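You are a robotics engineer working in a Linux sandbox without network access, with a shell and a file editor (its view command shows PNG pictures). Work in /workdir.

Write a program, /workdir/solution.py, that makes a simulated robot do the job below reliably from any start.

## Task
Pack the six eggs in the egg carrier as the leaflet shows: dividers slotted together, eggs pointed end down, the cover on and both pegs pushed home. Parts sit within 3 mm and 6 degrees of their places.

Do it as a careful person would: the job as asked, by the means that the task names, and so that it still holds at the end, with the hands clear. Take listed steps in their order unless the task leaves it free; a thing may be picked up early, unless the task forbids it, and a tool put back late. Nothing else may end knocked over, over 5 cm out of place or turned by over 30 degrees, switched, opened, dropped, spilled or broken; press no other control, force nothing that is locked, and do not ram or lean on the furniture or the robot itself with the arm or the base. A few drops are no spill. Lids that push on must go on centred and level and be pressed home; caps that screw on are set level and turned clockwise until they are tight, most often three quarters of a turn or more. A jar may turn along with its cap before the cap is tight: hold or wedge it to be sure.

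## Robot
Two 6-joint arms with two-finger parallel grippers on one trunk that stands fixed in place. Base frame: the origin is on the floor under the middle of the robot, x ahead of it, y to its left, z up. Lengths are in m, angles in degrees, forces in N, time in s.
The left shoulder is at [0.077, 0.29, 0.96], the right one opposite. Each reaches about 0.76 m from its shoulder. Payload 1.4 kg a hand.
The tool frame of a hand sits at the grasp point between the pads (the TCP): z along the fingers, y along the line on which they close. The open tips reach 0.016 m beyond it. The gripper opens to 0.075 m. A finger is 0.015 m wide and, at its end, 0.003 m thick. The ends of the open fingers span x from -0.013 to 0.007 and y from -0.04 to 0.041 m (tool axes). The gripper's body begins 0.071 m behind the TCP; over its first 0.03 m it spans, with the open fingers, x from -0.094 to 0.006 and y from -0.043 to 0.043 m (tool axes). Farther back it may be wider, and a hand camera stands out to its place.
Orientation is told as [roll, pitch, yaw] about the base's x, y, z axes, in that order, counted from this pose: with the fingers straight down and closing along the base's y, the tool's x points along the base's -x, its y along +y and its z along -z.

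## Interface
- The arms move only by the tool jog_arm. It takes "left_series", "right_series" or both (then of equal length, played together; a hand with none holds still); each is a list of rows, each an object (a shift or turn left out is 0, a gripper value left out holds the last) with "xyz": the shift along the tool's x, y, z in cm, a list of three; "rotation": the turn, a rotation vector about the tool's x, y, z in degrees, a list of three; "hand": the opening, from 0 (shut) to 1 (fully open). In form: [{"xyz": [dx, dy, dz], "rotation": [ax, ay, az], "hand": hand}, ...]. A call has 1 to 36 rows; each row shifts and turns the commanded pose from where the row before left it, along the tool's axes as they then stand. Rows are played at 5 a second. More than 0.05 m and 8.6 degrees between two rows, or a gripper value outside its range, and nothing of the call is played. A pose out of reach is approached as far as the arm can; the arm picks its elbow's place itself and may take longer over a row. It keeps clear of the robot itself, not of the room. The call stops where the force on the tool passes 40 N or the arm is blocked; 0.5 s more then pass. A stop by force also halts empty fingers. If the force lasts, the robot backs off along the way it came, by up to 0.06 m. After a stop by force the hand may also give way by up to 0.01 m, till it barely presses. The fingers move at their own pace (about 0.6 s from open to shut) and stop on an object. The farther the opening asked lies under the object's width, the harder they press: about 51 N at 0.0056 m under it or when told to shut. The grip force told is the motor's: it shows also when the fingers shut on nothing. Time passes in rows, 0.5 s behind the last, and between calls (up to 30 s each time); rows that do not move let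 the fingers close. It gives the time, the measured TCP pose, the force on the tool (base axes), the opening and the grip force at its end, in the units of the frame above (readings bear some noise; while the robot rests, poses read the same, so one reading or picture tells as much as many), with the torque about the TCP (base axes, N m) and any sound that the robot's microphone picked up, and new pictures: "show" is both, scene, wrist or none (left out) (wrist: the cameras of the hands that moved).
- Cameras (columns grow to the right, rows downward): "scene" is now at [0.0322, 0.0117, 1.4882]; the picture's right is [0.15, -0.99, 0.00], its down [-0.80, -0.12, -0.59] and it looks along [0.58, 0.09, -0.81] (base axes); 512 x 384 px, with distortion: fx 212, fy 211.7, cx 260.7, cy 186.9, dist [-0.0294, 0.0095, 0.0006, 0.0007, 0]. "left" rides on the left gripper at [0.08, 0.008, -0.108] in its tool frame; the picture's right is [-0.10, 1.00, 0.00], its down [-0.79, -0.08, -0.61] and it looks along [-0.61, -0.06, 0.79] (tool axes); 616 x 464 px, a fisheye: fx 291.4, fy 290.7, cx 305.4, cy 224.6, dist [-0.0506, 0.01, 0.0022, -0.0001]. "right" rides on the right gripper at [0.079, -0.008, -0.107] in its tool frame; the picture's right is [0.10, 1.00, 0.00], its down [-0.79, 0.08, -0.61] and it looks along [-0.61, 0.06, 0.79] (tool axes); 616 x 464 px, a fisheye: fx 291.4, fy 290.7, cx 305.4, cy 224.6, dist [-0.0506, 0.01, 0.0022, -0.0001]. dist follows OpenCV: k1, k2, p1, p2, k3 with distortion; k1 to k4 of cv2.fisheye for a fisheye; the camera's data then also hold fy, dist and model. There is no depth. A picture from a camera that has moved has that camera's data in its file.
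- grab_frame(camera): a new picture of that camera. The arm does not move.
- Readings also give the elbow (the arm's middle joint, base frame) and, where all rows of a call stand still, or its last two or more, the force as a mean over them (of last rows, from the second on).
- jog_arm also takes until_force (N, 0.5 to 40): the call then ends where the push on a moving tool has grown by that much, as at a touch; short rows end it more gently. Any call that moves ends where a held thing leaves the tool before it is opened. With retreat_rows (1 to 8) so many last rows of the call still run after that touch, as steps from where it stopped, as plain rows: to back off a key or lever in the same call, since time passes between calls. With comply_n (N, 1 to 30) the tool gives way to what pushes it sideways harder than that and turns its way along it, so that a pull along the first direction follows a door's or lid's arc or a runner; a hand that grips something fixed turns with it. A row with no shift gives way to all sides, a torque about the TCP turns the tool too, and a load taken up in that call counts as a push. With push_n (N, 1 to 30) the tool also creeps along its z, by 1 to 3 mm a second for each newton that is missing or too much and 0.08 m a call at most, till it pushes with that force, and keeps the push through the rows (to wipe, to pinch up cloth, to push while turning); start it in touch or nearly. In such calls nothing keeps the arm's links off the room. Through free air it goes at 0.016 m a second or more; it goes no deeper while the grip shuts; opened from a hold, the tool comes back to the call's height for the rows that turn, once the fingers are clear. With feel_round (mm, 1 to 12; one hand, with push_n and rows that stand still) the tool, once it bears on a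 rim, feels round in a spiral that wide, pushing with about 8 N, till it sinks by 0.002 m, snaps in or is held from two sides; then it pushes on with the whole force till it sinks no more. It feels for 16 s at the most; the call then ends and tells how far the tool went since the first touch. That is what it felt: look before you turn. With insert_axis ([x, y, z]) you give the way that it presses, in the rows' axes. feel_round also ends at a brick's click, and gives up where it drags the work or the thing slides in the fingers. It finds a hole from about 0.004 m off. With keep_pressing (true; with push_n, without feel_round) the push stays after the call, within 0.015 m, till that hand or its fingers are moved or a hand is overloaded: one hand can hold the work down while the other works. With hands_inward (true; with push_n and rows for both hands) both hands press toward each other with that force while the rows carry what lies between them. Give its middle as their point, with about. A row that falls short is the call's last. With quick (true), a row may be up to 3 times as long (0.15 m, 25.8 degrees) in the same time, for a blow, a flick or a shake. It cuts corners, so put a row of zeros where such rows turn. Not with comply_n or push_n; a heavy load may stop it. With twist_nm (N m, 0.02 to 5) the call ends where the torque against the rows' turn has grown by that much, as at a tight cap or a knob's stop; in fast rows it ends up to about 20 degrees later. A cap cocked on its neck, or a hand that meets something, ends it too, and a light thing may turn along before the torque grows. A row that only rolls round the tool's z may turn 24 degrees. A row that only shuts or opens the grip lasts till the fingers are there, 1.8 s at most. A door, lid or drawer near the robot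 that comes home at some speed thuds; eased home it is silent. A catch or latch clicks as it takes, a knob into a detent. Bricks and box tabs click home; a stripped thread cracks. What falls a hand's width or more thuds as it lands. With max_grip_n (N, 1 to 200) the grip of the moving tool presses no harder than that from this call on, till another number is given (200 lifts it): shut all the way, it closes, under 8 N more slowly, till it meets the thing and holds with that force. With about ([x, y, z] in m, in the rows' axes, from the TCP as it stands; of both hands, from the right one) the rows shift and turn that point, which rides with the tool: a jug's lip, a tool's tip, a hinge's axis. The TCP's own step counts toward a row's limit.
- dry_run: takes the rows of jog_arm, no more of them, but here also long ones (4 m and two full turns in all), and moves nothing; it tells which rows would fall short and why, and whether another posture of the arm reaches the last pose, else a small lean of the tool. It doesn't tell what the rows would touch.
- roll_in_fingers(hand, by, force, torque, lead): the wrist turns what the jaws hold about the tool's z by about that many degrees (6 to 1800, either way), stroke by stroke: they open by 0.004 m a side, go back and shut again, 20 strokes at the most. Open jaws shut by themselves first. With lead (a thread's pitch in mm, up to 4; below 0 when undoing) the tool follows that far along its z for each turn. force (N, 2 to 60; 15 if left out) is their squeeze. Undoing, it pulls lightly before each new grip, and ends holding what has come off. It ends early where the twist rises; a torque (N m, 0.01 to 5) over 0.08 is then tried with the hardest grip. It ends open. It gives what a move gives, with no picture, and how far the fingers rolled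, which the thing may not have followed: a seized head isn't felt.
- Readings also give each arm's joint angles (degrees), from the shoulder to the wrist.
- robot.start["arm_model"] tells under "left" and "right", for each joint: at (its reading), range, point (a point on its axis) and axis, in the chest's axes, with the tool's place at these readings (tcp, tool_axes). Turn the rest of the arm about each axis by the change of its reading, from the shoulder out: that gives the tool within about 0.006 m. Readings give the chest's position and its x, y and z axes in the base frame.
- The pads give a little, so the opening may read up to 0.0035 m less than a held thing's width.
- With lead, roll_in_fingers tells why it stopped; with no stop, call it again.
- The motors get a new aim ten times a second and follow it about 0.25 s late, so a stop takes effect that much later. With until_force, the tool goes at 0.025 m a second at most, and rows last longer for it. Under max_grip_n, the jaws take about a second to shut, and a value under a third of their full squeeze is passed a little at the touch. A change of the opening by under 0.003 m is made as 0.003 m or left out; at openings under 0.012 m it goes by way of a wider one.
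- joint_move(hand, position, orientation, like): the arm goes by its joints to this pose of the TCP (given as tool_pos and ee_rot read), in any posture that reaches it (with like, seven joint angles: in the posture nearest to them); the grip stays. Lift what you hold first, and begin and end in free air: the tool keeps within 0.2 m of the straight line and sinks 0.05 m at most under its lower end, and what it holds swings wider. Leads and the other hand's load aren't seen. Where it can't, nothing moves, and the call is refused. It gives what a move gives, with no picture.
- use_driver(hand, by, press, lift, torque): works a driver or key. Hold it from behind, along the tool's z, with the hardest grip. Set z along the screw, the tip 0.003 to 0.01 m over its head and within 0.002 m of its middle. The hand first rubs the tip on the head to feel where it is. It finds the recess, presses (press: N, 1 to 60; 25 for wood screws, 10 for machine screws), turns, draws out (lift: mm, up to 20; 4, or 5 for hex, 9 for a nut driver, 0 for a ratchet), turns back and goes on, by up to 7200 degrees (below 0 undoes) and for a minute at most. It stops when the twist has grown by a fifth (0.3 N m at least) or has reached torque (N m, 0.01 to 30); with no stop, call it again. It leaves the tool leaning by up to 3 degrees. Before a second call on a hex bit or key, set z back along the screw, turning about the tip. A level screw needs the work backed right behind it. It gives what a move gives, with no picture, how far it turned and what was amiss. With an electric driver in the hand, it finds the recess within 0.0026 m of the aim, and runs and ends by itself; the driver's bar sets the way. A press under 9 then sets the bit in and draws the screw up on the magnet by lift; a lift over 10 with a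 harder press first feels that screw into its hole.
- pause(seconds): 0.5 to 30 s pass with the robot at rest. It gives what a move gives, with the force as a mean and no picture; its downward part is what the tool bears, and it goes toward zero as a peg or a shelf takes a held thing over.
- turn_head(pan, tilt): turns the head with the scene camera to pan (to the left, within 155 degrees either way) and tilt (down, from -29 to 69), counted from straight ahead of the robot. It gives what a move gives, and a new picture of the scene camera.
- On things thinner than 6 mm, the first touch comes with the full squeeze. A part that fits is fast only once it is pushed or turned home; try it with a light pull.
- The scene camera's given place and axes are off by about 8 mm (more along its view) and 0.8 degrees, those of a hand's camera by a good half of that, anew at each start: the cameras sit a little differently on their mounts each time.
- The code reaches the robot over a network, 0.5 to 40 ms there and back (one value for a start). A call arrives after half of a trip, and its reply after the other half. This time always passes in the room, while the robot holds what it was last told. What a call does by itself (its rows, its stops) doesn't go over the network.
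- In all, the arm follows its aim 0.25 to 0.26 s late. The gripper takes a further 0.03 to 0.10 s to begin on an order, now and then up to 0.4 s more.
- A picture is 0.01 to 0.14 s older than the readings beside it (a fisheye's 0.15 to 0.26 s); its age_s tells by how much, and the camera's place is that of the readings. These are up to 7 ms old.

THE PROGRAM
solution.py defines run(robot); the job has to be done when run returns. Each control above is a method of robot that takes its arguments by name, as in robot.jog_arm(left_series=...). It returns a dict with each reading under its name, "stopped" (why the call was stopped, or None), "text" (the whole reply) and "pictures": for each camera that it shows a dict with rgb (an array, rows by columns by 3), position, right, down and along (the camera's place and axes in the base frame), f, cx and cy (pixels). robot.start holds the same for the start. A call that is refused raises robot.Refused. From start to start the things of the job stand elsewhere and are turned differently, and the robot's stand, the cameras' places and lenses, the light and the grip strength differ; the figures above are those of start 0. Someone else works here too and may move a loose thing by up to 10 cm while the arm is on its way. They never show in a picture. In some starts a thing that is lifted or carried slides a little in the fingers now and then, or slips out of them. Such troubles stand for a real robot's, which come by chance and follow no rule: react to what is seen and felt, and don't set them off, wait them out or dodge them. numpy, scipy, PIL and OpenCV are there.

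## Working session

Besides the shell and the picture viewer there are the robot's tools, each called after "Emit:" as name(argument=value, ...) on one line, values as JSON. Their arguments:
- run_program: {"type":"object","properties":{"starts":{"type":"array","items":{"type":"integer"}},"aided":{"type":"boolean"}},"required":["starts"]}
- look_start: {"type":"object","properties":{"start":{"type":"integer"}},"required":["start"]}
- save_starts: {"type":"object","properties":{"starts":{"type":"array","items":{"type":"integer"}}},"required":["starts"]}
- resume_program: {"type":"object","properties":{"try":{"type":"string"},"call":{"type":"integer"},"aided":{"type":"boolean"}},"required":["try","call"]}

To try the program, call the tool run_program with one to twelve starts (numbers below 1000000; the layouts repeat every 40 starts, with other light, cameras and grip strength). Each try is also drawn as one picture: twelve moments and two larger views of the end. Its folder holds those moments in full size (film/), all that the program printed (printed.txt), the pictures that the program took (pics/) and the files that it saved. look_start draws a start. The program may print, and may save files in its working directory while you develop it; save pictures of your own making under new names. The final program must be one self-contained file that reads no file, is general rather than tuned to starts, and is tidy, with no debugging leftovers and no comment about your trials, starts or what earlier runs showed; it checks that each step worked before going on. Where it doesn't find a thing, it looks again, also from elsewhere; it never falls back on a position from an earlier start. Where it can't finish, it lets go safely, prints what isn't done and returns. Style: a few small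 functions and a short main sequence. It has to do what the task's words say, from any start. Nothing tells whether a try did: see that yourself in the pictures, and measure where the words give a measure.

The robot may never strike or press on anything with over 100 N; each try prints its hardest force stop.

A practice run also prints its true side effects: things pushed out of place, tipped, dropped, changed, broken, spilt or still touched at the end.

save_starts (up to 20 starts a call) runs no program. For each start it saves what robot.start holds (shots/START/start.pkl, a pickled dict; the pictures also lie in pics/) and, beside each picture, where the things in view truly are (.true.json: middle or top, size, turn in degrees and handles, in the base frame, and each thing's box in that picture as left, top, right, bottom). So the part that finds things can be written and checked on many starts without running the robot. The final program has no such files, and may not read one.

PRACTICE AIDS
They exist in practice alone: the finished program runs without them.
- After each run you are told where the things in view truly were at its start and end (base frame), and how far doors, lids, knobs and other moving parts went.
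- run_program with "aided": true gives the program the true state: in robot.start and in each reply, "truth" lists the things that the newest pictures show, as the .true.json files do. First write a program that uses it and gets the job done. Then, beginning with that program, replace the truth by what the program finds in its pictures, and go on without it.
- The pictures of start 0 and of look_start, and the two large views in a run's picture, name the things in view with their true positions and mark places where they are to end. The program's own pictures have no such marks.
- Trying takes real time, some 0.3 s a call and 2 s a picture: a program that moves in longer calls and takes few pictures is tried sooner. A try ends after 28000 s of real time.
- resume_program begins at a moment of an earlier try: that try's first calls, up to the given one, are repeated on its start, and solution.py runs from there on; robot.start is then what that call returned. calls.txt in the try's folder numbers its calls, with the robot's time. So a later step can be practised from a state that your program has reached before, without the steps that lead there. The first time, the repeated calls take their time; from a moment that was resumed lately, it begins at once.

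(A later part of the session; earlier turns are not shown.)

```bash
cd /workdir; cat src/30_vision.py src/40_arm.py
```

```text
# ---------------------------------------------------------------- vision

class View:
    """A picture of a hand's camera, with the arm's readings at that moment."""

    def __init__(self, arm, picture, other=None):
        self.arm, self.joints, self.width = arm, arm.joints, arm.width
        self.rgb = cv2.GaussianBlur(picture["rgb"].astype(np.float32), (0, 0), 0.7)
        self.focal, self.centre = np.array([picture["f"], picture["fy"]]), np.array([picture["cx"], picture["cy"]])
        self.lens, self.other = picture["dist"], other and (other, other.joints, other.width)
        self.refresh()

    def refresh(self):
        """Takes up the arm's present calibration, and masks the grippers out."""
        self.pose, self.maps = self.arm.tool_at(self.joints) @ self.arm.mount, {}
        free = np.zeros(self.rgb.shape[:2], np.uint8)
        cv2.circle(free, tuple(self.centre.astype(int).tolist()), 292, 1, -1)
        free[345:] = 0
        for arm, joints, width in filter(None, [(self.arm, self.joints, self.width), self.other]):
            for part in fingers(width) + ([] if arm is self.arm else HOUSINGS):
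                points = apply(arm.tool_at(joints), part)
                if apply(inv(self.pose), points)[:, 2].min() > 5:
                    cv2.fillConvexPoly(free, cv2.convexHull(self.project(points).round().astype(np.int32)), 0)
        self.free = cv2.erode(free, np.ones((7, 7), np.uint8), borderValue=0)

    @property
    def eye(self):
        return self.pose[:3, 3]

    def project(self, points):
        local = (points - self.eye) @ self.pose[:3, :3]
        off = np.hypot(local[..., 0], local[..., 1]) + 1e-9
        angle = np.minimum(np.arctan2(off, local[..., 2]), 1.6)
        bent = angle * np.polyval([*self.lens[::-1], 1.0], angle ** 2)
        return self.centre + self.focal * local[..., :2] * (bent / off)[..., None]

    @staticmethod
    def at(image, pixels):
        """Nearest pixel values; the image may be a stack whose layer is the third coordinate."""
        u = np.clip(pixels[..., 0] + 0.5, 0, image.shape[-1] - 1).astype(int)
        v = np.clip(pixels[..., 1] + 0.5, 0, image.shape[-2] - 1).astype(int)
        return image[v, u] if image.ndim == 2 else image[pixels[..., 2].astype(int), v, u]

    def colour(self, name):
        """How well each pixel matches a colour, from 0 to 1. Glaring pixels may be redder than they look."""
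        if name not in self.maps:
            mean, spread = COLOURS[name]
            off = (tint(cv2.blur(self.rgb, (2, 2))) - tint(self.arm.white) - mean) / spread
            off[(self.rgb[..., 0] > 236) & (off[..., 0] < 0) & (name == "wood"), 0] = 0
            self.maps[name] = np.exp(-0.5 * (off ** 2).sum(2) ** 2 / 4).astype(np.float32) * self.free
        return self.maps[name]

    def nearness(self):
        """For each of twelve directions, how near each pixel is to an edge that runs that way."""
        if "edges" not in self.maps:
            gx, gy = (cv2.Sobel(self.rgb / self.arm.white, cv2.CV_32F, i, 1 - i) / 8 for i in (1, 0))
            xx, xy, yy = (gx * gx).sum(2), (gx * gy).sum(2), (gy * gy).sum(2)
            angle, size = np.arctan2(2 * xy, xx - yy) / 2, np.sqrt((xx + yy + np.hypot(xx - yy, 2 * xy)) / 2)
            parts = [(2000 * size * f(angle)).astype(np.int16) for f in (np.cos, np.sin)]
            edges = (cv2.Canny(*parts, 45, 80, L2gradient=True) > 0) & (self.free > 0)
            layers = [~(edges & (np.abs(np.sin(angle - k * np.pi / 12)) < 0.3)) for k in range(12)]
            distance = np.array([cv2.distanceTransform(m.astype(np.uint8), cv2.DIST_L2, 3) for m in layers])
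            self.maps["edges"] = 1 / (1 + np.minimum(distance, 50) ** 2 / 5)
        return self.maps["edges"]

    def normals(self, points, directions):
        run = self.project(points + 0.1 * directions) - self.project(points)
        return run[:, ::-1] * (-1, 1) / (norm(run, axis=1, keepdims=True) + 1e-9)

    def find_edges(self, pixels, normals, window, dark_to_light=False):
        """The distance along each normal to the likeliest edge within the window; nan where there is none."""
        steps = np.arange(-window - 1, window + 1.01, 0.5)
        grid = pixels[:, None] + steps[:, None] * normals[:, None]
        sideways = (normals[:, ::-1] * (-1, 1))[:, None]
        profile = sum(cv2.remap(self.rgb, (grid + k * sideways).astype(np.float32), None, cv2.INTER_LINEAR)
                      for k in (-1.2, 0, 1.2)) / (3 * self.arm.white)
        rise = profile[:, 2:] - profile[:, :-2]
        slope = rise.mean(2) if dark_to_light else norm(rise, axis=2)
        strength = slope / (profile[:, 2:] + profile[:, :-2]).mean(2) if dark_to_light else np.minimum(slope, 0.2)
        peak = (slope[:, 1:-1] >= slope[:, 2:]) & (slope[:, 1:-1] > slope[:, :-2])
        merit = peak * strength[:, 1:-1] * np.exp(-(steps[2:-2] / window) ** 2 * (0.5 if dark_to_light else 1))
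        rows, best = np.arange(len(pixels)), merit.argmax(1) + 1
        before, top, after = slope[rows, best - 1], slope[rows, best], slope[rows, best + 1]
        offset = steps[best + 1] + 0.25 * (before - after) / np.minimum(before - 2 * top + after, -1e-6)
        return np.where((merit.max(1) > 0) & (strength[rows, best] > 0.035), offset, np.nan)

    def share(self, thing):
        """How much of a thing lies in the picture and is not behind a gripper."""
        return self.at(self.free, self.project(apply(thing.pose, thing.shape.points))).mean()

    def outline(self, thing, others=(), masked=True):
        """The points on a thing's edges that this view can see, and the edges' directions."""
        points, directions = thing.shape.edges(apply(inv(thing.pose), self.eye[None])[0])
        points, directions = apply(thing.pose, points), directions @ thing.pose[:3, :3].T
        seen = self.at(self.free, self.project(points)) > 0 if masked else np.ones(len(points), bool)
        for body in ([] if thing.shape is EGG else [thing]) + [o for o in others if o is not thing.original]:
            seen[seen] = ~body.hides(points[seen], self.eye)
        return points[seen], directions[seen]

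    def shows(self, thing, others=()):
        """How much of a thing's outline is in plain view."""
        return len(self.outline(thing, others)[0]) / (len(self.outline(thing, masked=False)[0]) + 1)

    def match(self, thing, moves, others=()):
        """A quick score for a thing's edges and colour after each of many small moves."""
        points, directions = self.outline(thing, others, masked=False)
        if len(points) < 8:
            return np.zeros(len(moves))
        some = np.linspace(0, len(points) - 1, min(len(points), 130)).astype(int)
        points, normals = points[some], self.normals(points[some], directions[some])
        layer = np.round(np.arctan2(normals[:, 1], normals[:, 0]) * 12 / np.pi) % 12
        pixels = self.project(apply(moves, points))
        free = self.at(self.free, pixels)
        near = self.at(self.nearness(), np.dstack([pixels, np.broadcast_to(layer, free.shape)])) * free
        inside = self.project(apply(moves, 0.7 * points[::4] + 0.3 * thing.middle))
        colour = self.at(self.colour(thing.shape.colour), inside)
        return (near.sum(1) + 2 * colour.sum(1)) / (free.sum(1) + 0.25 * len(points))

    def agreement(self, thing, others=(), within=1.1):
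        """How much of a thing's outline and colour this view shows where it should be, from 0 to 1."""
        points, directions = self.outline(thing, others)
        if len(points) < 15:
            return 0.0
        hits = np.abs(self.find_edges(self.project(points), self.normals(points, directions), 2)) < within
        inside = self.project(0.7 * points + 0.3 * thing.middle)
        colour = self.at(self.colour(thing.shape.colour), inside).sum() / (self.at(self.free, inside).sum() + 3)
        return hits.sum() / (len(points) + 5) * min(1.0, (0.3 if thing.shape.radius < 100 else 0.6) + 1.4 * colour)


def tint(rgb):
    red, green, blue = np.moveaxis(np.log(rgb + 8), -1, 0)
    return np.stack([red - green, green - blue, green], -1)


def fit(views, freedom, others=()):
    """Moves things and views till the things' edges match the pictures.

    freedom maps each of them that may move to a frame, and to how far it may shift and turn in that frame.
    """
    bodies = list(freedom)
    starts = [body.pose for body in bodies]
    stiffness = np.concatenate([freedom[body][1] for body in bodies]) ** -2.0
    moves = np.zeros(6 * len(bodies))
    for window in (5, 4, 3, 3, 2, 2):
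        slopes, offsets = [np.zeros((0, len(moves)))], [np.zeros(0)]
        for view, thing in product(views, [body for body in bodies if isinstance(body, Thing)]):
            points, directions = view.outline(thing, others)
            if len(points) == 0:
                continue
            pixels, normals = view.project(points), view.normals(points, directions)
            offset = view.find_edges(pixels, normals, window)
            pull = np.stack([((view.project(points + 0.1 * e) - pixels) * normals).sum(1) * 10 for e in np.eye(3)], 1)
            slope = np.zeros((len(points), len(bodies), 6))
            for body, sign in ((thing, 1), (view, -1)):
                if body in freedom:
                    frame = freedom[body][0]
                    lever, force = apply(inv(frame), points), sign * pull @ frame[:3, :3]
                    slope[:, bodies.index(body)] = np.c_[force, np.radians(np.cross(lever, force))]
            slopes.append(slope.reshape(len(points), -1)[np.isfinite(offset)])
            offsets.append(offset[np.isfinite(offset)])
        slope, offset, step = np.concatenate(slopes), np.concatenate(offsets), np.zeros(len(moves))
        for scale in (window, window / 2, window / 4, window / 4):
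            weighted = slope.T * 0.7 / (1 + ((offset - slope @ step) / scale) ** 2)
            step = np.linalg.solve(weighted @ slope + np.diag(stiffness), weighted @ offset - stiffness * moves)
        moves += step
        for body, start, move in zip(bodies, starts, moves.reshape(-1, 6)):
            frame = freedom[body][0]
            body.pose = frame @ to_pose(move) @ inv(frame) @ start


def search(view, thing, frame, reach, angle, others=()):
    """The likeliest poses of a thing that is shifted by up to reach and turned by up to angle in the frame's plane."""
    step = max(2.2 * norm(thing.middle - view.eye) / view.focal[0], reach / 16)
    grid = np.mgrid[-reach:reach + step / 2:step, -reach:reach + step / 2:step].reshape(2, -1).T
    moves = shift(*(grid[norm(grid, axis=1) <= reach + step] @ frame[:3, :2].T).T)
    count = int(np.radians(angle) * thing.shape.radius / step / 1.3 + 0.5)
    found = []
    for turned in np.linspace(-angle, angle, 2 * count + 1) if count else [0.0]:
        trial = thing.copy(frame @ turn("z", turned) @ inv(frame))
        score = view.match(trial, moves, others) * (1 - 0.03 * norm(moves[:, :3, 3], axis=1) / reach)
        found.append((score.max(), moves[score.argmax()] @ trial.pose))
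    scores = np.array([0] + [score for score, _ in found] + [0])
    peaks = [found[i] for i in np.flatnonzero((scores[1:-1] >= scores[:-2]) & (scores[1:-1] > scores[2:]))]
    return [pose for _, pose in sorted(peaks, key=lambda peak: -peak[0])[:3]]


def shake(view, thing, slack, others=()):
    """Improves a rough pose by trying many small changes of its distance, place and tilt."""
    random = np.random.default_rng(0)
    for scale in (1, 1, 0.7, 0.5, 0.3):
        ray = (thing.middle - view.eye) / norm(thing.middle - view.eye)
        draws = random.normal(size=(1500, 7)) * scale * (np.arange(1500) > 0)[:, None]
        moves = shift(*(thing.middle + 3 * draws[:, :3] + 1.5 * slack[0] * draws[:, 6:] * ray).T)
        moves[:, :3, :3] = Rotation.from_rotvec(0.8 * slack[1] * draws[:, 3:6], degrees=True).as_matrix()
        moves = moves @ shift(*-thing.middle)
        thing.pose = moves[view.match(thing, moves, others).argmax()] @ thing.pose


def locate(view, thing, reach, angle, others=(), slack=(1.5, 0.4), frame=None):
    """Sets a thing's pose to where the view shows it, and returns how well that agrees.

    It is sought in the frame's plane (its own, if none is given), which it may leave by the slack (mm, degrees).
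    """
    start = thing.pose
    best = (0.0, start)
    angle = min(angle, thing.shape.symmetry / 2) if frame is None else angle
    spread = np.array([4, 4, slack[0], slack[1], slack[1], 4 if angle else slack[1]])
    for pose in search(view, thing, start if frame is None else frame, reach, angle, others):
        thing.pose = pose
        if slack[0] > 5:
            shake(view, thing, slack, others)
        fit([view], {thing: (thing.pose if frame is None else frame, spread)}, others)
        best = max(best, (view.agreement(thing, others), thing.pose), key=lambda option: option[0])
        if best[0] > 0.9:
            break
    thing.pose = best[1]
    return best[0]


def spots(views, shape, size):
    """Places on the table that stand out by a shape's colour over about that size, the best first."""
    x, y = np.mgrid[100:860:3.0, -680:760:3.0]
    places = np.stack([x, y, np.full_like(x, TABLE + shape.middle[2])], -1)
    total, weight = 0, 0.05
    for view in views:
        pixels, nearness = view.project(places), (300 / norm(places - view.eye, axis=-1)) ** 2
        total = total + view.at(view.colour(shape.colour), pixels) * nearness
        weight = weight + view.at(view.free, pixels) * nearness
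    score, around = (cv2.GaussianBlur(total / weight, (0, 0), size / k) for k in (12, 4))
    score = (score - around) * ((x > TABLE_EDGE) & (x < 800 - shape.radius) & (np.abs(y - 40) < 640))
    peaks = (score == cv2.dilate(score, np.ones((int(size / 4) * 2 + 1,) * 2))) & (score > 0.07)
    return places[peaks][np.argsort(-score[peaks])][:, :2]


# ---------------------------------------------------------------- calibration

NEAR_BODY = np.array([0.0, 11.0, 94.0, 74.0, 0.0, 0.0])
OFFSET_SPREAD = np.array([0.7, 0.7, 1.2, 2.5, 2.0, 2.5] * 2 + [2.5] * 6)


def measure_table_colour(views):
    """The colour of the table top: the commonest among the lighter half of what lies on it."""
    x, y = np.mgrid[300:560:5.0, -400:500:5.0]
    samples = []
    for view in views:
        pixels = view.project(np.stack([x, y, np.full_like(x, TABLE)], -1))
        u, v = pixels[view.at(view.free, pixels) > 0].round().astype(int).T
        samples.append(view.rgb[v, u])
    samples = np.concatenate(samples)
    samples = samples[samples[:, 2] > np.percentile(samples[:, 2], 45)]
    return np.median(samples, 0).astype(np.float32)


def fit_mount(arm, views):
    """Finds how the camera sits on the hand from the fingers' outlines."""
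    nominal, spread, move = arm.mount, np.array([4.4, 2.5, 4.7, 0.4, 0.4, 0.4]), np.zeros(6)

    def project(view, move, points):
        view.pose = shift(*move[:3]) @ nominal @ to_pose(np.r_[0, 0, 0, move[3:]])
        return view.project(points)

    for window in (24, 20, 14, 10, 7, 5, 4, 3, 2, 2):
        matches = []
        for view, sign in product(views, (1, -1)):
            tip = [(6.2, 0.8, 15.6), (6.2, 2.2, 15.6)]
            lines = [(FINGER_FRONT, (0, sign, 0)), (tip, (0, 0, 1)), (FINGER_REAR, (0, -sign, 0))]
            for line, outward in lines[:3 if view.width > 35 else 2]:
                points, directions = along(finger(line, view.width, sign), 0.4 if line is tip else 2)
                pixels, normals = project(view, move, points), view.normals(points, directions)
                normals *= np.sign(((view.project(points + 0.1 * np.array(outward)) - pixels) * normals).sum(1))[:, None]
                offset = view.find_edges(pixels, normals, window, dark_to_light=True)
                good = np.isfinite(offset)
                matches.append((view, points[good], (pixels + offset[:, None] * normals)[good], normals[good]))

        def misfit(move):
            errors = np.concatenate([((project(v, move, p) - seen) * n).sum(1) for v, p, seen, n in matches])
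            return np.r_[np.sign(errors) * np.sqrt(np.log1p((4 * errors / window) ** 2)) / 2, move / spread]

        move = least_squares(misfit, move, max_nfev=8).x
    arm.mount = shift(*move[:3]) @ nominal @ to_pose(np.r_[0, 0, 0, move[3:]])


def fit_offsets(arms, things, sightings):
    """Finds the arms' offsets and roots and the things' poses from (view, thing, its pose as that camera saw it).

    Returns each sighting's misfit.
    """
    hand, part = np.array([(arms.index(view.arm), things.index(thing)) for view, thing, _ in sightings]).T
    joints, nominal = np.array([view.joints for view, _, _ in sightings]), np.array([arm.nominal for arm in arms])
    seen = np.array([view.arm.mount @ pose for view, _, pose in sightings])
    spread = np.repeat([1.3, 0.3], 3) * norm([pose[:3, 3] for _, _, pose in sightings], axis=1)[:, None] / 300

    def unpack(x):
        """A root is shifted so that the tool is read about right when it is near the body."""
        offsets = x[:12].reshape(2, 6)
        moved = between(forward(np.zeros(3), NEAR_BODY), forward(np.zeros(3), NEAR_BODY + offsets))[:, :3]
        return offsets, nominal - moved + x[12:18].reshape(2, 3), flat(*x[18:].reshape(-1, 3).T)

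    def misfits(x):
        offsets, roots, poses = unpack(x)
        return between(poses[part], forward(roots[hand].T, joints + offsets[hand]) @ seen) / spread

    x = guess = np.concatenate([np.zeros(18)] + [(*thing.pose[:2, 3], heading(thing.pose)) for thing in things])
    doubt = np.r_[OFFSET_SPREAD, np.full(3 * len(things), 100)]
    for loss in ("linear", "soft_l1"):
        x = least_squares(lambda x: np.r_[misfits(x).ravel(), (x - guess) / doubt], x, loss=loss, f_scale=2).x
    offsets, roots, poses = unpack(x)
    for i, arm in enumerate(arms):
        arm.offsets, arm.root = offsets[i], roots[i]
    for thing, pose in zip(things, poses):
        thing.pose = pose
    return norm(misfits(x), axis=1)


# ---------------------------------------------------------------- arms

def corners(low, high, counts):
    return np.array(list(product(*(np.linspace(a, b, n) for a, b, n in zip(low, high, counts)))))


# The fingers' carriages, the gripper's body, the wrist behind it and the camera, in the tool frame.
HOUSINGS = [corners((-93, -30, -62), (6, 30, -62), (9, 6, 1)), corners((-94, -43, -101), (6, 43, -71), (5, 5, 2)),
            corners((-80, -36, -230), (-8, 36, -110), (2, 2, 4)), corners((58, -22, -126), (95, 22, -92), (3, 3, 3))]
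LIMITS = np.array([(-140, -85, 6, -86, -80, -114), (140, 115, 172, 86, 80, 114)], float)


class Arm:
    """One arm. Its motors' readings plus the offsets, counted from its root, give the tool's true pose."""

    def __init__(self, robot, side):
        self.robot, self.side, g = robot, side, 1 if side == "left" else -1
        self.root = self.nominal = np.array([60.0, 300.0 * g, 960.0])
        self.rest = shift(260, 420 if side == "left" else -320, TABLE + 250) @ aimed(0, 10)
        self.offsets, self.lead, self.white = np.zeros(6), np.zeros(6), None
        self.held, self.narrowest, self.force = None, 0.0, 0.0
        self.mount = shift(80, 7.9 * g, -107.4)
        self.mount[:3, :3] = Rotation.from_matrix(
            [[-0.0976 * g, -0.7871, -0.6091], [0.9952, -0.0772 * g, -0.0598 * g], [0, -0.612, 0.7908]]).as_matrix()
        self.read(robot.start)
        self.command = forward(self.nominal, self.joints)

    def read(self, reply):
        pose = shift(*np.array(reply[self.side + "_tool_pos"]) * 1000)
        pose[:3, :3] = Rotation.from_euler("xyz", reply[self.side + "_ee_rot"], degrees=True).as_matrix()
        self.joints = inverse(self.nominal, pose @ DOWN)[0]
        self.width = reply[self.side + "_width"] * 1000

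    def tool_at(self, joints):
        return forward(self.root, joints + self.offsets)

    @property
    def pose(self):
        return self.tool_at(self.joints)

    def jog(self, rows, **options):
        for first in range(0, len(rows), 36):
            reply = self.robot.jog_arm(**{self.side + "_series": rows[first:first + 36]}, **options)
            self.read(reply)
            if reply["stopped"] or any("out of reach" in reading for reading in reply):
                self.command, self.lead = forward(self.nominal, self.joints), np.zeros(6)
                raise Failed(f"the {self.side} arm was stopped: {reply['stopped'] or 'it can go no farther'}")

    def play(self, tools, opening=None):
        """Takes the tool through the poses, one to a row; the opening is in mm."""
        rows = []
        for joints in inverse(self.root, np.array([nudged(tool, self.lead) for tool in tools]))[0]:
            aim = forward(self.nominal, np.clip(joints - self.offsets, *LIMITS))
            way = between(self.command, aim)
            count = int(max(norm(way[:3]) / 45, norm(way[3:]) / 8)) + 1
            for _ in range(count):
                step = to_step(inv(self.command) @ nudged(self.command, way / count))
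                self.command = nudged(self.command, way / count)
                rows.append({"xyz": (step[:3] / 10).tolist(), "rotation": step[3:].tolist()})
        if opening is not None:
            rows[0]["hand"] = opening / 75
        self.jog(rows)

    def slide(self, goal, step=5.0, within=0.8, tries=6, most=12.0):
        """Moves the tool straight to the goal, leading the soft joints by their error. Returns what is left of the way."""
        start, limit = self.pose, np.repeat([most, most / 6], 3)
        way = between(start, goal)
        count = int(max(norm(way[:3]), 2 * norm(way[3:])) / step) + 1
        for i in range(1, count + tries + 1):
            aim = nudged(start, way * min(i / count, 1))
            self.play([aim])
            error = between(self.pose, aim)
            if i >= count and norm(error * (1, 1, 0.7, 1, 1, 0.7)) < within:
                break
            self.lead = np.clip(self.lead + 0.65 * error, -limit, limit)
        return norm(error[:3])

    def relax(self):
        """Stops pressing on whatever the tool touches."""
        self.lead = np.zeros(6)
        self.play([self.pose])

    def open(self, opening, bearer=None):
        """Opens the fingers; what they held stays with the bearer."""
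        if self.held:
            self.held.ride(bearer)
        self.held = None
        self.jog([{"hand": opening / 75}, {}])

    def shut(self, force):
        self.force = force
        self.jog([{"hand": 0.0}, {}, {}, {}], max_grip_n=force)

    def hold(self, thing, narrowest):
        self.held, self.narrowest = thing, narrowest
        thing.ride(self)

    def has_dropped(self, force=None):
        """Shuts the fingers again on what they should hold, and tells whether they are empty."""
        if self.held:
            self.shut(force or self.force)
        return self.held is not None and self.width < self.narrowest

    def strain(self, tools):
        """What it costs to take up each tool pose; 1000 or more if it is out of reach."""
        joints, spare = inverse(self.root, tools)
        room = np.minimum(joints - self.offsets - LIMITS[0], LIMITS[1] - joints + self.offsets).min(-1)
        return 45 / np.maximum(spare - 4, 0.01) + 14 / np.maximum(room - 1, 0.01)

    def spheres(self, tools):
        """Centres and radii of spheres that enclose the hand and the forearm."""
        elbow, wrist, _ = (link[..., None, :3, 3] for link in links(self.root, inverse(self.root, tools)[0]))
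        forearm = elbow + (wrist - elbow) * np.array([0, 0.35, 0.7, 1])[:, None]
        hand = apply(tools, np.array([(-4, 0, 0), (-15, 25, -50), (-15, -25, -50), (-55, 0, -80), (-44, 0, -165),
                                      (75, 0, -115), (15, 0, -110)], float))
        return np.concatenate([hand, forearm], -2), np.array([32, 40, 40, 58, 55, 36, 35, 55, 50, 50, 55])
```

```bash
cd /workdir; cat src/50_cell.py src/60_survey.py
```

```text
# ---------------------------------------------------------------- looking and planning

def level(pose, height=0.0):
    """The pose set level at a height over the table, with its place and heading kept."""
    return flat(pose[0, 3], pose[1, 3], heading(pose), height)


def raised(tools, lift):
    """Tool poses drawn back, half upward and half along the fingers."""
    return shift(z=lift / 2) @ tools @ shift(z=-lift / 2)


def bearing(arm, point):
    x, y = np.asarray(point)[:2] - arm.root[:2]
    return np.degrees(np.arctan2(y, x))


def evenly(root, nodes, step):
    """Tool poses along nodes given as joint angles, in rows of at most about that step that start and end gently."""
    fine = np.concatenate([np.linspace(a, b, 12, endpoint=False) for a, b in zip(nodes, nodes[1:])] + [nodes[-1:]])
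    tools = forward(root, fine)
    ways = between(tools[:-1], tools[1:])
    length = np.r_[0, np.cumsum(np.maximum(norm(ways[:, :3], axis=1) / step, norm(ways[:, 3:], axis=1) / 6.5) + 1e-9)]
    ticks = np.linspace(0, 1, int(1.25 * length[-1]) + 3)
    eased = length[-1] * (ticks - 0.1 * np.sin(2 * np.pi * ticks))
    return forward(root, np.stack([np.interp(eased, length, column) for column in fine.T], 1))


class Cell:
    """The two arms and all that is known to stand on the table."""

    def __init__(self, robot):
        self.robot, self.deck = robot, Thing("deck", DECK, np.eye(4))
        self.things, self.carrier, self.wall = [self.deck], None, -450.0
        self.setbacks, self.random = 0, np.random.default_rng(0)
        self.arms = self.left, self.right = Arm(robot, "left"), Arm(robot, "right")

    def other(self, arm):
        return self.right if arm is self.left else self.left

    def all(self, name):
        return [thing for thing in self.things if thing.name == name]

    def free_arms(self):
        return [arm for arm in self.arms if not arm.held]

    def riders(self, bearer):
        return [thing for thing in self.things if thing.bearer is bearer]

    def loose(self, name):
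        return [thing for thing in self.all(name) if not thing.seated]

    def vacant(self, name, seats):
        """The seats that none of the things of that name has taken yet."""
        taken = [thing.local[:3, 3] for thing in self.all(name) if thing.seated]
        return [seat for seat in seats if all(norm(seat[:3, 3] - place) > 20 for place in taken)]

    def look(self, *arms):
        """A picture from each of these arms, taken at rest."""
        reply = self.robot.pause(seconds=0.5)
        for arm in self.arms:
            arm.read(reply)
        return [View(arm, self.robot.grab_frame(camera=arm.side)["pictures"][arm.side], self.other(arm)) for arm in arms]

    def distance(self, points, ignore=()):
        """How far each point is from the nearest thing, up to 40 mm."""
        gaps = np.full(points.shape[:-1], 40.0)
        for thing in self.things:
            if thing not in ignore:
                near = norm(points - thing.middle, axis=-1) < thing.shape.radius + 70
                gaps[near] = np.minimum(gaps[near], thing.distance(points[near]))
        return gaps

    def gap(self, arm, tools, width, ignore=(), load=False):
        """The clearance of the hand (and of its load) at each tool pose, up to 40 mm. An ignored arm is at rest."""
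        if len(tools) > 200:
            return np.concatenate([self.gap(arm, some, width, ignore, load) for some in np.array_split(tools, 4)])
        parts, other = fingers(width) + HOUSINGS, self.other(arm)
        if load and arm.held:
            parts.append(apply(arm.held.local, arm.held.shape.points[::len(arm.held.shape.points) // 60]))
        points, held = apply(tools, np.concatenate(parts)), [hand.held for hand in self.arms if hand in (arm, *ignore)]
        gaps = np.minimum(points[..., 2] - TABLE, self.distance(points, [*ignore, *held])).min(-1)
        (mine, radii), (theirs, _) = arm.spheres(tools), other.spheres(other.rest if other in ignore else other.pose)
        trunk = np.maximum(mine[:, :7, 0] - 70, np.abs(mine[:, :7, 1]) - 400) - radii[:7]
        apart = norm(mine[:, :, None] - theirs, axis=-1) - radii[:, None] - radii
        return np.min([gaps, trunk.min(1), apart.min((1, 2)), (mine[..., 1] - radii - self.wall).min(1)], 0)

    def cost(self, arm, tools, width, ignore=(), rise=0.0):
        """How awkward and how cramped each tool pose is, together with the way to it from that much higher.

        After setbacks chance has a share in it, so that a step is not tried in the same way again.
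        """
        costs = np.maximum(arm.strain(tools), arm.strain(raised(tools, rise)))
        able = costs < 1000
        if able.any():
            gaps = [self.gap(arm, raised(tools[able], up), width, [*ignore, self.other(arm)]) for up in (0, 25, 50)]
            costs[able] += 12 / np.maximum(np.min(gaps, 0) - 0.5, 0.01)
        return costs + 5 * max(self.setbacks - 1, 0) * self.random.random(costs.shape)

    def travel(self, arm, goal, opening=None):
        """Takes the tool to the goal by the lowest way that is clear; a long way leads over the tallest part."""
        start, best = arm.pose, None
        width = max(arm.width, opening or 0)
        for height in (0, 130, 170, 210, 250)[int(norm(between(start, goal)[:2]) > 100):]:
            ends = [[shift(z=up) @ pose for up in np.linspace(0, max(TABLE + height - pose[2, 3], 0), 4)]
                    for pose in (start, goal)]
            nodes = np.clip(inverse(arm.root, np.array(ends[0] + ends[1][::-1]))[0] - arm.offsets, *LIMITS)
            tools = evenly(arm.root, nodes + arm.offsets, 26 if arm.held else 36)
            gaps = self.gap(arm, tools, width, load=True)
            away = np.minimum(*(norm(tools[:, :2, 3] - pose[:2, 3], axis=1) for pose in (start, goal)))
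            margin = (gaps - np.minimum(0.5 * away + min(gaps[0], gaps[-1], 20) - 2, 25)).min()
            if best is None or margin > best[0]:
                best = margin, tools
            if margin >= 0:
                break
        if best[0] < -20:
            raise Failed(f"no clear way for the {arm.side} arm")
        arm.lead = np.zeros(6)
        arm.play(best[1][1:], opening)

    def low_way(self, arm, goal):
        """Tool poses that take the held thing to the goal round the taller things, as near the ground as it can stay."""
        centre = arm.held.local @ shift(*arm.held.shape.middle)
        start, end = arm.pose @ centre, goal @ centre
        ends = np.array([start[:2, 3], end[:2, 3]])
        places = np.r_[ends, options(*map(np.arange, ends.min(0) - 130, ends.max(0) + 130, (12, 12))).T]
        apart, way = norm(places[:, None] - places, axis=-1), between(start, end)
        poses = np.array([nudged(start, way * share) for share in apart[0] / (apart[0] + apart[1] + 1e-9)])
        poses[:, :3, 3] = np.c_[places, np.full(len(places), TABLE + 44)]
        tools, blocked = poses @ inv(centre), np.ones(len(places), bool)
        for lift in range(7, 141, 7):
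            blocked[blocked] = self.gap(arm, tools[blocked], arm.width, load=True) < 8
            poses[blocked, 2, 3] = TABLE + 44 + lift
            tools = poses @ inv(centre)
        costs = np.maximum(poses[:, 2, 3] - TABLE - 44, 8) + arm.strain(tools) + np.maximum(270 - places[:, 0], 0) / 4
        before = dijkstra((apart < 18) * apart * (costs + costs[:, None]), indices=1, return_predecessors=True)[1]
        route = [0]
        while route[-1] != 1:
            route.append(before[route[-1]])
        heights = np.pad(poses[route, 2, 3], 1, "edge")
        poses[route, 2, 3] = np.max([heights[:-2], heights[1:-1], heights[2:]], 0)
        return np.r_[poses[route] @ inv(centre), [goal]]

    def park(self, arm):
        if norm(between(arm.pose, arm.rest)) > 30:
            self.travel(arm, arm.rest)

    def watch(self, arm, target, azimuth=None, elevation=65, distance=270):
        """Aims a hand's camera at a point, from as near the wished direction and distance as it can."""
        azimuth = bearing(arm, target) if azimuth is None else azimuth
        yaw, up, far = options(azimuth + np.arange(-90, 91, 15), range(25, 91, 8), distance + np.arange(-30, 121, 30))
        tools = shift(*target) @ aimed(yaw, 90 - up) @ shift(z=-far) @ turn("y", 15.0) @ shift(*-arm.mount[:3, 3])
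        costs = arm.strain(tools) + 200 / np.maximum(self.gap(arm, tools, 75) - 15, 0.01)
        costs += ((yaw - azimuth) / 25) ** 2 + ((up - elevation) / 12) ** 2 + ((far - distance) / 50) ** 2
        if costs.min() >= 1000:
            raise Failed(f"the {arm.side} camera cannot be aimed there")
        self.travel(arm, tools[costs.argmin()], None if arm.held else 75)


# ---------------------------------------------------------------- finding the parts

# Where the cameras go to see the whole table: x, y, height, yaw and pitch of the tool, and the opening.
LOOKOUTS = {
    "left": [(290, 420, 260, 0, 12, 75), (370, 400, 250, 0, 30, 20), (400, 160, 260, -10, 32, 45),
             (290, 130, 260, -10, 12, 20)],
    "right": [(280, -130, 260, 0, 10, 75), (400, -110, 260, 5, 34, 20), (400, -310, 250, 0, 34, 45),
              (290, -320, 260, 0, 12, 20)],
}


def scan(cell, arm, turned=0.0):
    """Pictures of an arm's half of the table."""
    cell.park(cell.other(arm))
    views = []
    for x, y, height, yaw, pitch, opening in LOOKOUTS[arm.side]:
        cell.travel(arm, flat(x, y, 0, height) @ aimed(yaw + turned, pitch), None if arm.held else opening)
        views += cell.look(arm)
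    return views


def best_views(views, thing):
    return sorted(views, key=lambda view: -view.share(thing) ** 3 / norm(thing.middle - view.eye))


def confirm(views, thing, others, reach, slack):
    """Seeks a thing round its pose in the views that show it best; returns how well the best two agree."""
    guess, best = thing.pose, (0.0, thing.pose)
    for first in best_views(views, thing)[:2]:
        thing.pose = guess
        score, pose = locate(first, thing, reach, 180, others, slack), thing.pose
        if score > 0.5 and pose[0, 3] > TABLE_EDGE and first.shows(thing, others) > 0.5:
            seconds = [view for view in best_views(views, thing) if view is not first][:2]
            again = [locate(view, thing.copy(), 4 * slack[0], 8, others, slack) for view in seconds]
            best = max(best, ((score + max(again)) / 2, pose), key=lambda option: option[0])
        if best[0] > 0.8:
            break
    thing.pose = best[1]
    return best[0]


def confirm_fallen(views, egg, others, reach, slack):
    """Like confirm, for an egg that may lie or lean in any way and at any height."""
    pair, middle, found = best_views(views, egg)[:2], egg.middle, []
    across, seen_from = np.arange(-reach, reach + 1, reach / 7), pair[1].pose
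    moves = shift(*options(across, across, np.arange(21, 70, 4) + TABLE - middle[2]))
    for yaw, lean in [(0, 0), *product(range(0, 360, 45), (30, 60)), *product(range(0, 360, 30), (99,))]:
        egg.pose = shift(*middle) @ turn("z", yaw) @ turn("y", lean) @ turn("z", -yaw) @ shift(*-EGG.middle)
        egg.pose = moves[sum(view.match(egg, moves, others) for view in pair).argmax()] @ egg.pose
        centre = egg.pose @ shift(*EGG.middle)
        fit(pair, {egg: (centre, np.array([4, 4, 4, 15, 15, 0.01])), pair[1]: (centre, np.repeat(slack, 3) / 2)}, others)
        scores = [np.mean([view.agreement(egg, others, within) for view in pair]) for within in (1.1, 0.6, 0.3)]
        found.append((sum(scores), scores[0], egg.pose))
        pair[1].pose = seen_from
    _, score, egg.pose = max(found, key=lambda option: option[0])
    return score


def discover(views, name, shape, count, others=(), slack=(3.0, 0.8), judge=confirm):
    """Up to so many things of a shape that the views show, and that are not among the others."""
    found, size = [], min(1.3 * shape.radius, 130)
    things = [Thing(name, shape, flat(x, y)) for x, y in spots(views, shape, size)]
    things = [thing for thing in things
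              if all(other.shape is TRAY or other.distance(thing.middle[None])[0] > 3 for other in others)]
    for thing in things[:2 * count + 5]:
        if any(other.shape is TRAY and other.distance(apply(thing.pose, np.zeros((1, 3))))[0] < 1 for other in others):
            thing.pose = shift(z=EGG_SEAT) @ thing.pose
        found.append((judge(views, thing, others, 0.6 * size, slack), thing))
        chosen = []
        for score, thing in sorted(found, key=lambda option: -option[0]):
            if score > 0.62 and all(other.distance(thing.middle[None])[0] > 3 for _, other in chosen):
                chosen.append((score, thing))
        if sum(score > 0.8 for score, _ in chosen) >= count:
            break
    return [thing for _, thing in chosen[:count]] if found else []


def calibrate(cell, views, reach, slack):
    """Finds both arms' joint offsets from pictures of the large things; returns whether that went well."""
    sightings, things = [], [thing for thing in cell.things if 50 < thing.shape.radius < 200]
    for view, thing in product(views, things):
        trial = thing.copy()
        if view.share(trial) > 0.6 and norm(trial.middle - view.eye) < 700:
            if locate(view, trial, reach, reach / 4, cell.things, slack) > 0.75:
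                sightings.append((view, thing, inv(view.pose) @ trial.pose))
    if len({view.arm for view, _, _ in sightings}) < 2:
        return False
    misfits = fit_offsets([cell.left, cell.right], things, sightings)
    for view in views:
        view.refresh()
    return np.percentile(misfits, 70) < 4


def find(cell, views, name, shape, count, slack=(3.0, 0.8)):
    """Adds so many things of a shape to the cell; takes more pictures from other angles while some are missing."""
    for turned in (-30, 30, None):
        cell.things += discover(views, name, shape, count - len(cell.all(name)), cell.things, slack)
        if len(cell.all(name)) == count:
            return cell.all(name)[0]
        if turned is None:
            raise Failed(f"{len(cell.all(name))} of {count} found: {name}")
        views += scan(cell, cell.left, turned) + scan(cell, cell.right, turned)


def survey(cell):
    """Calibrates the cameras and the arms, and finds every part."""
    views = []
    for arm in cell.arms:
        own = scan(cell, arm)
        arm.white = measure_table_colour(own)
        fit_mount(arm, own)
        views += own
    for view in views:
        view.refresh()
    cell.carrier = find(cell, views, "carrier", CARRIER, 1, (10, 3))
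    for arm in cell.arms[::-1]:
        cell.park(cell.other(arm))
        for azimuth in (-70, 70):
            cell.watch(arm, cell.carrier.middle, bearing(arm, cell.carrier.middle) + azimuth, 80)
            views += cell.look(arm)
    calibrate(cell, views, 50, (10, 3))
    cell.cover = find(cell, views, "cover", COVER, 1)
    cell.tray = find(cell, views, "tray", TRAY, 1)
    cell.rack = find(cell, views, "rack", FULL_RACK, 1)
    if not calibrate(cell, views, 16, (5, 1.5)):
        raise Failed("the pictures do not agree with the arms' readings")
    cell.rack.shape, cell.wall = RACK, cell.tray.middle[1] - TRAY_TO_WALL
    cell.dividers = [Thing("divider", shape, place, cell.rack) for shape, place in RACK_SLOTS]
    cell.things += cell.dividers
    find(cell, views, "egg", EGG, 6)
    find(cell, views, "peg", PEG, 2)


def look_round(cell, place, elevation=65, distance=330):
    """Two pictures of a place from the nearer hand that is free."""
    arm = min(cell.free_arms(), key=lambda arm: norm(place - arm.root))
    cell.park(cell.other(arm))
    views = []
    for azimuth in (-35, 35):
        cell.watch(arm, place, bearing(arm, place) + azimuth, elevation, distance)
        views += cell.look(arm)
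    return views


def examine_egg(cell, egg):
    """Sees from near how an egg has come to rest, and whether that is in the carrier."""
    egg.ride(None)
    if confirm_fallen(look_round(cell, egg.middle, 60, 190), egg, cell.things, 14, (3.0, 0.1)) < 0.5:
        raise Lost(egg)
    if (np.abs((inv(cell.carrier.pose) @ shift(*egg.middle))[:2, 3]) < (102, 69)).all():
        egg.ride(cell.carrier)


def is_gone(cell, views, thing):
    """Whether the views show a thing's place clearly, and the thing is not there."""
    views = [view for view in views if norm(thing.middle - view.eye) < 480 and view.shows(thing, cell.things) > 0.75]
    return bool(views) and all(locate(view, thing.copy(), 12, 8, cell.things, (3, 0.8)) < 0.5 for view in views)


def refind(cell, lost):
    """Seeks a thing that is not where it was, and all else that turns out to be gone: first nearby, then all over."""
    views = look_round(cell, lost.middle)
    if lost.bearer and not is_gone(cell, views, lost):
        return
    missing = [lost] + [thing for thing in cell.things[1:] if thing is not lost and thing.bearer is None
                        and is_gone(cell, views, thing)]
    for turned in (0, 30, None):
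        for thing in sorted(missing, key=lambda thing: -thing.shape.radius):
            others = [other for other in cell.things if other not in missing and other.bearer not in missing]
            judge = confirm_fallen if thing.shape is EGG else confirm
            for found in discover(views, thing.name, thing.shape, 1, others, judge=judge):
                flipped = thing.shape.symmetry == 180 and found.pose[:3, 0] @ thing.pose[:3, 0] < 0
                thing.bearer, thing.local = None, found.pose @ turn("z", 180.0 * flipped)
                missing.remove(thing)
                if thing.shape is EGG:
                    examine_egg(cell, thing)
        if lost not in missing:
            return
        if turned is None:
            raise Failed(f"the {lost.name} cannot be found")
        views += [view for arm in cell.arms for view in scan(cell, arm, turned)]
```

```bash
cd /workdir; cat src/70_handling.py src/90_main.py
```

```text
# ---------------------------------------------------------------- picking and putting

PAD = np.array([-2.0, 0.0, 8.0])
CARRIER_DOUBT, COVER_PLAY = np.array([(2, 2, 2, 0.5, 0.5, 1), (1, 1, 0.05, 0.02, 0.02, 0.4)])


def grips(point, orientations):
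    """Tool poses that put the middle of the pads on a point."""
    return shift(*point) @ orientations @ shift(*-PAD)


def shallow(thing, eye):
    """Whether a small thing is seen so flatly that its place on the ground cannot be told."""
    return thing.shape.radius < 30 and (eye - thing.middle)[2] < 0.47 * norm(eye - thing.middle)


def see(cell, view, thing, reach, least=0.5):
    """Updates a thing's pose from a view. What a hand holds can only slide and turn between the pads."""
    start, middle, small = thing.pose, thing.middle, thing.shape.radius < 30
    if isinstance(thing.bearer, Arm):
        plane = thing.bearer.pose @ shift(*PAD) @ turn("x", 90.0)
        score = locate(view, thing, reach, 0 if small else 1.5 * reach, cell.things, (0.4, 0.4), plane)
        if thing.shape is PEG and score < 0.7:
            twin = thing.copy()
            turned = locate(view, twin, reach, 25, cell.things, (0.4, 0.4), plane)
            score, thing.pose = (turned, twin.pose) if turned > score + 0.1 else (score, thing.pose)
    elif shallow(thing, view.eye):
        score = locate(view, thing, reach, 0, cell.things, frame=shift(*middle - view.eye) @ view.pose)
    elif thing.shape is EGG:
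        score = locate(view, thing, reach, 0, cell.things, (max(reach / 4, 1.5), 0.4), shift(*middle))
    else:
        slack = max(reach / 4 * small, 1.5), 0.4
        score = locate(view, thing, reach, 30 * reach / thing.shape.radius, cell.things, slack)
    if score < least:
        thing.pose = start
        raise Lost(thing)
    if small:
        doubt_distance(cell, view, thing, middle, score)


def doubt_distance(cell, view, thing, before, score):
    """One picture tells a small thing's distance badly, so a large change of that is kept only if it fits better."""
    found, moved, ray = thing.pose, thing.middle - before, (thing.middle - view.eye) / norm(thing.middle - view.eye)
    most = 0.7 + 2 * norm(np.cross(moved, ray))
    thing.pose = shift(*ray * (np.clip(moved @ ray, -most, most) - moved @ ray)) @ found
    if view.agreement(thing, cell.things) < score - 0.15:
        thing.pose = found


def hidden(blocker, thing, pose, eye):
    """How much of a thing at a pose lies behind the blocker."""
    sights = apply(pose @ shift(*thing.shape.middle), corners((-10, -10, -10), (10, 10, 20), (2, 2, 2)))
    return blocker.hides(sights, eye).mean()


def picking_cost(cell, arm, thing, grasps, opening):
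    """What each grasp costs. The hand should not reach far past the thing, where the leaflet leans."""
    tools = thing.pose @ grasps
    x, _, z = np.moveaxis(apply(tools, np.concatenate(fingers(opening) + HOUSINGS)[::3]), -1, 0)
    beyond = (x - 0.45 * (z - TABLE)).max(-1) - max(thing.middle[0] + 30, cell.tray.middle[0] + 150)
    unseen = np.array([hidden(cell.deck, thing, thing.pose, eye) for eye in (tools @ arm.mount)[:, :3, 3]])
    return cell.cost(arm, tools, opening, [thing.original], 40) + np.maximum(beyond, 0) / 3 + 40 * unseen


def choose(cell, arm, thing, grasps, seats, openings, penalty=0.0):
    """The cheapest grasp and seat in the carrier for a thing, after their cost. Both are relative poses.

    The penalty may depend on the seat (rows) and the grasp (columns).
    """
    if arm.held:
        grasps, costs = inv(thing.local)[None], np.zeros((len(seats), 1))
    else:
        costs = np.zeros((len(seats), 1)) + picking_cost(cell, arm, thing, grasps, openings[0]) + penalty
    able = costs < costs.min() + 25
    tools = cell.carrier.pose @ seats[:, None] @ grasps
    costs[able] += cell.cost(arm, tools[able], openings[1], [thing.original], 50)
    for i, j in zip(*np.nonzero(able & (costs < costs[able].min() + 5))):
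        costs[i, j] += 5 * hidden(cell.carrier, thing, cell.carrier.pose @ seats[i], (tools[i, j] @ arm.mount)[:3, 3])
    seat, grasp = np.unravel_index(np.where(able, costs, np.inf).argmin(), costs.shape)
    return costs[seat, grasp], arm, grasps[grasp], seats[seat]


def cheapest(plans, thing):
    cost, *plan = min(plans, key=lambda plan: plan[0])
    if cost >= 1000:
        raise Failed(f"the {thing.name} or its place is out of reach")
    return plan


def approach(cell, arm, thing, grasp, opening):
    """Brings the open fingers round a thing, guided by the hand's camera."""
    landmark = thing.bearer if thing.name == "divider" and thing.bearer else thing
    cell.park(cell.other(arm))
    if shallow(thing, (thing.pose @ grasp @ arm.mount)[:3, 3]):
        cell.watch(arm, thing.middle, None, 55, 210)
        see(cell, *cell.look(arm), thing, 22)
    cell.travel(arm, raised(thing.pose @ grasp, 50.0), opening)
    see(cell, *cell.look(arm), landmark, 22, 0.4)
    if arm.strain(thing.pose @ grasp) > 30:
        raise Failed(f"the {thing.name} is farther off than it seemed")
    for lift in (22.0, 0.0, 0.0, 0.0):
        arm.slide(raised(thing.pose @ grasp, lift), within=0.6 + lift / 20)
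        see(cell, *cell.look(arm), landmark, 6, 0.35)
        miss = norm((inv(thing.pose @ grasp) @ arm.pose)[:3, 3] * (0.5, 1, 0.5))
        if miss < 0.9:
            break
    if miss > 3:
        raise Failed(f"the fingers do not get round the {thing.name}")


def grab(arm, thing, grasp, widths, force):
    """Closes the fingers on a thing that is between them; they have to end up between the two widths apart."""
    opening = arm.width
    arm.relax()
    arm.shut(force)
    if not widths[0] < arm.width < widths[1]:
        withdraw(arm, max(opening, 16))
        raise Lost(thing)
    thing.origin = thing.bearer, thing.local
    arm.hold(thing, widths[0])
    thing.local = shift(y=-apply(thing.local @ grasp, PAD[None])[0, 1]) @ thing.local
    thing.local = squared(thing.local) if thing.shape is not EGG else thing.local


def take(cell, arm, thing, grasp, widths, force, opening):
    approach(cell, arm, thing, grasp, opening)
    grab(arm, thing, grasp, widths, force)


def squared(local):
    """A flat-sided thing's pose in the hand once the pads have turned it parallel to them."""
    axes = np.concatenate([local[:3, :3].T, -local[:3, :3].T])
    axis = axes[axes[:, 1].argmax()]
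    twist = Rotation.align_vectors([(0, 1, 0)], [axis])[0].as_rotvec(degrees=True)
    return shift(*PAD) @ to_pose(np.r_[0, 0, 0, twist]) @ shift(*-PAD) @ local


def withdraw(arm, opening, bearer=None, lift=45.0):
    """Lets go and lifts the hand clear."""
    arm.relax()
    arm.open(opening, bearer)
    arm.slide(shift(z=lift) @ arm.pose, step=7, tries=0)


def carry(cell, arm, goal):
    """Takes the held thing to where the tool is at the goal. An egg stays low, where a fall would not break it."""
    cell.park(cell.other(arm))
    if arm.held.shape is not EGG or norm(between(arm.pose, goal)[:2]) < 30:
        return cell.travel(arm, goal)
    for tool in cell.low_way(arm, goal):
        arm.slide(tool, step=22, tries=0)


def put_back(cell, arm):
    """Sets the held thing down where it was taken from; a divider goes into the rack's nearest slot."""
    thing = arm.held
    bearer, place = (cell.rack, RACK_SLOTS[0][1]) if thing.name == "divider" else thing.origin
    goal = Thing(thing.name, thing.shape, place, bearer).pose @ inv(thing.local)
    carry(cell, arm, shift(z=45.0) @ goal)
    arm.slide(goal, step=4, most=6)
    withdraw(arm, arm.width + 9)
    thing.bearer, thing.local = bearer, place


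def find_posts(cell, view):
    """Refines the covered carrier's pose by its posts, which have some play in the cover's slots."""
    fit([view], {cell.carrier: (cell.carrier.pose, CARRIER_DOUBT)}, cell.things)
    posts = Thing("posts", CARRIER, cell.carrier.pose)
    fit([view], {posts: (posts.pose, COVER_PLAY)}, cell.things)
    cell.carrier.pose = posts.pose


def inspect(cell, arm, thing, observer, reach):
    """Sees where the carrier stands and how a thing sits; the observer's camera adds a view from the side."""
    carrier, views = cell.carrier, cell.look(*filter(None, (arm, observer)))
    first, second = (thing, carrier) if thing.shape is COVER else (carrier, thing)
    see(cell, views[0], first, reach, 0.4)
    if carrier.shape is COVERED:
        find_posts(cell, views[0])
    freedom = {thing: (thing.pose, np.full(6, reach / 16 if observer else 0.2))}
    if carrier.shape is CARRIER:
        freedom = {carrier: (carrier.pose, CARRIER_DOUBT), **freedom}
    if observer:
        twin = first.copy()
        locate(views[1], twin, 10, 2, cell.things, (2.5, 0.7))
        views[1].pose = first.pose @ inv(twin.pose) @ views[1].pose
        freedom[views[1]] = carrier.pose, np.repeat([2, 0.5], 3)
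    if len(views[-1].outline(second, cell.things)[0]) > 30:
        if reach > 5 or views[-1].agreement(second, cell.things) < 0.4:
            see(cell, views[-1], second, reach, 0.3)
    fit(views, freedom, cell.things)


def follow(cell, arm, goals, observer):
    """Takes the held thing through goals that are relative to the carrier. Backs out if it is blocked."""
    thing, passed = arm.held, []

    def tool_for(goal):
        return cell.carrier.pose @ goal @ inv(thing.local)

    try:
        for goal in goals:
            arm.slide(tool_for(goal), step=4, within=0.6, most=8)
            inspect(cell, arm, thing, observer, 5)
            error = between(arm.pose, tool_for(goal))
            if max(norm(error[:3]), norm(error[3:])) > 4:
                break
            passed.append(goal)
    finally:
        if len(passed) < len(goals):
            arm.relax()
            for goal in passed[::-1] or goals[:1]:
                arm.slide(tool_for(goal), tries=0)
    return len(passed) == len(goals)


def put(cell, arm, seat, way, opening, observer=None, doubt=(0.0, 0.0, 0.0)):
    """Seats the held thing. The seat is relative to the carrier, and the way to it is a list of offsets from the seat.

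    If the thing is blocked, the way is tried again a little to either side, by steps of the doubt.
    """
    thing = arm.held
    carry(cell, arm, shift(z=15.0) @ cell.carrier.pose @ seat @ way[0] @ inv(thing.local))
    if observer:
        cell.watch(observer, thing.middle - (0, 0, 30), None, 35, 250)
    for side in (0, 1, -1, 2, -2) if any(doubt) else (0, 0):
        inspect(cell, arm, thing, observer, 16)
        if follow(cell, arm, seat @ shift(*side * np.array(doubt)) @ np.array(way), observer):
            return withdraw(arm, opening, cell.carrier)
    raise Failed(f"the {thing.name} does not go into its place")


def sits(thing, seat, arm):
    """Whether a thing is in its seat as far as the arm's camera can tell, that is, across its line of sight."""
    centre = shift(*thing.shape.middle)
    error = to_step(inv(seat @ centre) @ thing.local @ centre)
    error *= (thing.name != "divider", 1, 1, 1, 1, thing.shape is not EGG)
    ray = (inv(thing.pose @ centre) @ arm.pose @ arm.mount)[:3, 3]
    error /= 2 if thing.shape is EGG else 1
    return norm(np.cross(error[:3], ray / norm(ray))) < 2.8 and norm(error[:3]) < 7 and norm(error[3:]) < 5


def approve(cell, arm, thing, seat, observer=None):
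    """Marks a thing as done once a camera has seen it in its seat; looks from other sides while that is in doubt."""
    judge = observer or arm
    for turned in (0, -40, 40):
        if turned:
            arm, observer = judge, None
            cell.park(cell.other(arm))
            cell.watch(arm, thing.middle, bearing(arm, thing.middle) + turned, 55, 220)
        try:
            inspect(cell, arm, thing, observer, 8)
        except Lost as lost:
            if lost.thing is not thing or turned > 0:
                raise
            continue
        if sits(thing, seat, judge):
            thing.seated, thing.local = True, seat
            return
    raise Failed(f"the {thing.name} does not sit right")


# ---------------------------------------------------------------- the job

STEPS = [("finding the parts", survey), ("bringing the carrier near", bring_carrier),
         *[(f"divider {n} of 3", fit_divider) for n in (1, 2, 3)], *[(f"egg {n} of 6", pack_egg) for n in range(1, 7)],
         ("standing the eggs upright", straighten_eggs), ("the cover", fit_cover),
         *[(f"peg {n} of 2", fit_peg) for n in (1, 2)], ("checking the pegs", check_pegs)]


def clear_hands(cell):
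    """Lifts the hands off whatever they touch. Returns the thing that one of them has lost or let go, if any."""
    lost = None
    for arm in cell.arms:
        if arm.has_dropped() or (arm.held and arm.held is cell.carrier):
            lost = arm.held
            withdraw(arm, arm.width + 12)
            fall(lost)
        elif arm.pose[2, 3] < TABLE + 130:
            arm.relax()
            arm.slide(raised(arm.pose, 40.0), step=7, tries=0)
    return lost


def fall(thing):
    """Supposes that a thing has fallen straight down, or back into its place if that is near."""
    place = Thing(thing.name, thing.shape, thing.origin[1], thing.origin[0])
    near = norm((place.middle - thing.middle)[:2]) < 25
    thing.bearer, thing.local = thing.origin if near else (None, level(thing.pose))


def recover(cell, trouble):
    """Finds out anew where things are. A thing that has been held through several setbacks is set down."""
    lost = clear_hands(cell) or (trouble.thing if isinstance(trouble, Lost) else None)
    for arm in cell.arms:
        if arm.held and cell.setbacks % 3 == 0:
            put_back(cell, arm)
    if lost and lost.bearer not in cell.arms:
        refind(cell, lost)
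    if lost and lost is cell.carrier:
        bring_carrier(cell)


def complete(cell, step):
    """Does a step; after trouble it looks again and takes the step up from where things then are."""
    trouble = None
    for cell.setbacks in range(8):
        try:
            if trouble:
                recover(cell, trouble)
            return step(cell)
        except (Failed, cell.robot.Refused) as new:
            trouble = new
    raise Failed(trouble)


def finish(cell):
    """Sets down whatever is still held and takes the hands away."""
    clear_hands(cell)
    for arm in sorted(cell.arms, key=lambda arm: arm.held is None):
        if arm.held:
            put_back(cell, arm)
        cell.park(arm)


def run(robot):
    cell, left = Cell(robot), list(STEPS)
    try:
        while left:
            complete(cell, left[0][1])
            left.pop(0)
    except Failed as trouble:
        print(f"Not done: {', '.join(name for name, _ in left)} ({trouble}).")
    try:
        complete(cell, finish)
    except Failed as trouble:
        print(f"The hands are not clear ({trouble}).")
```

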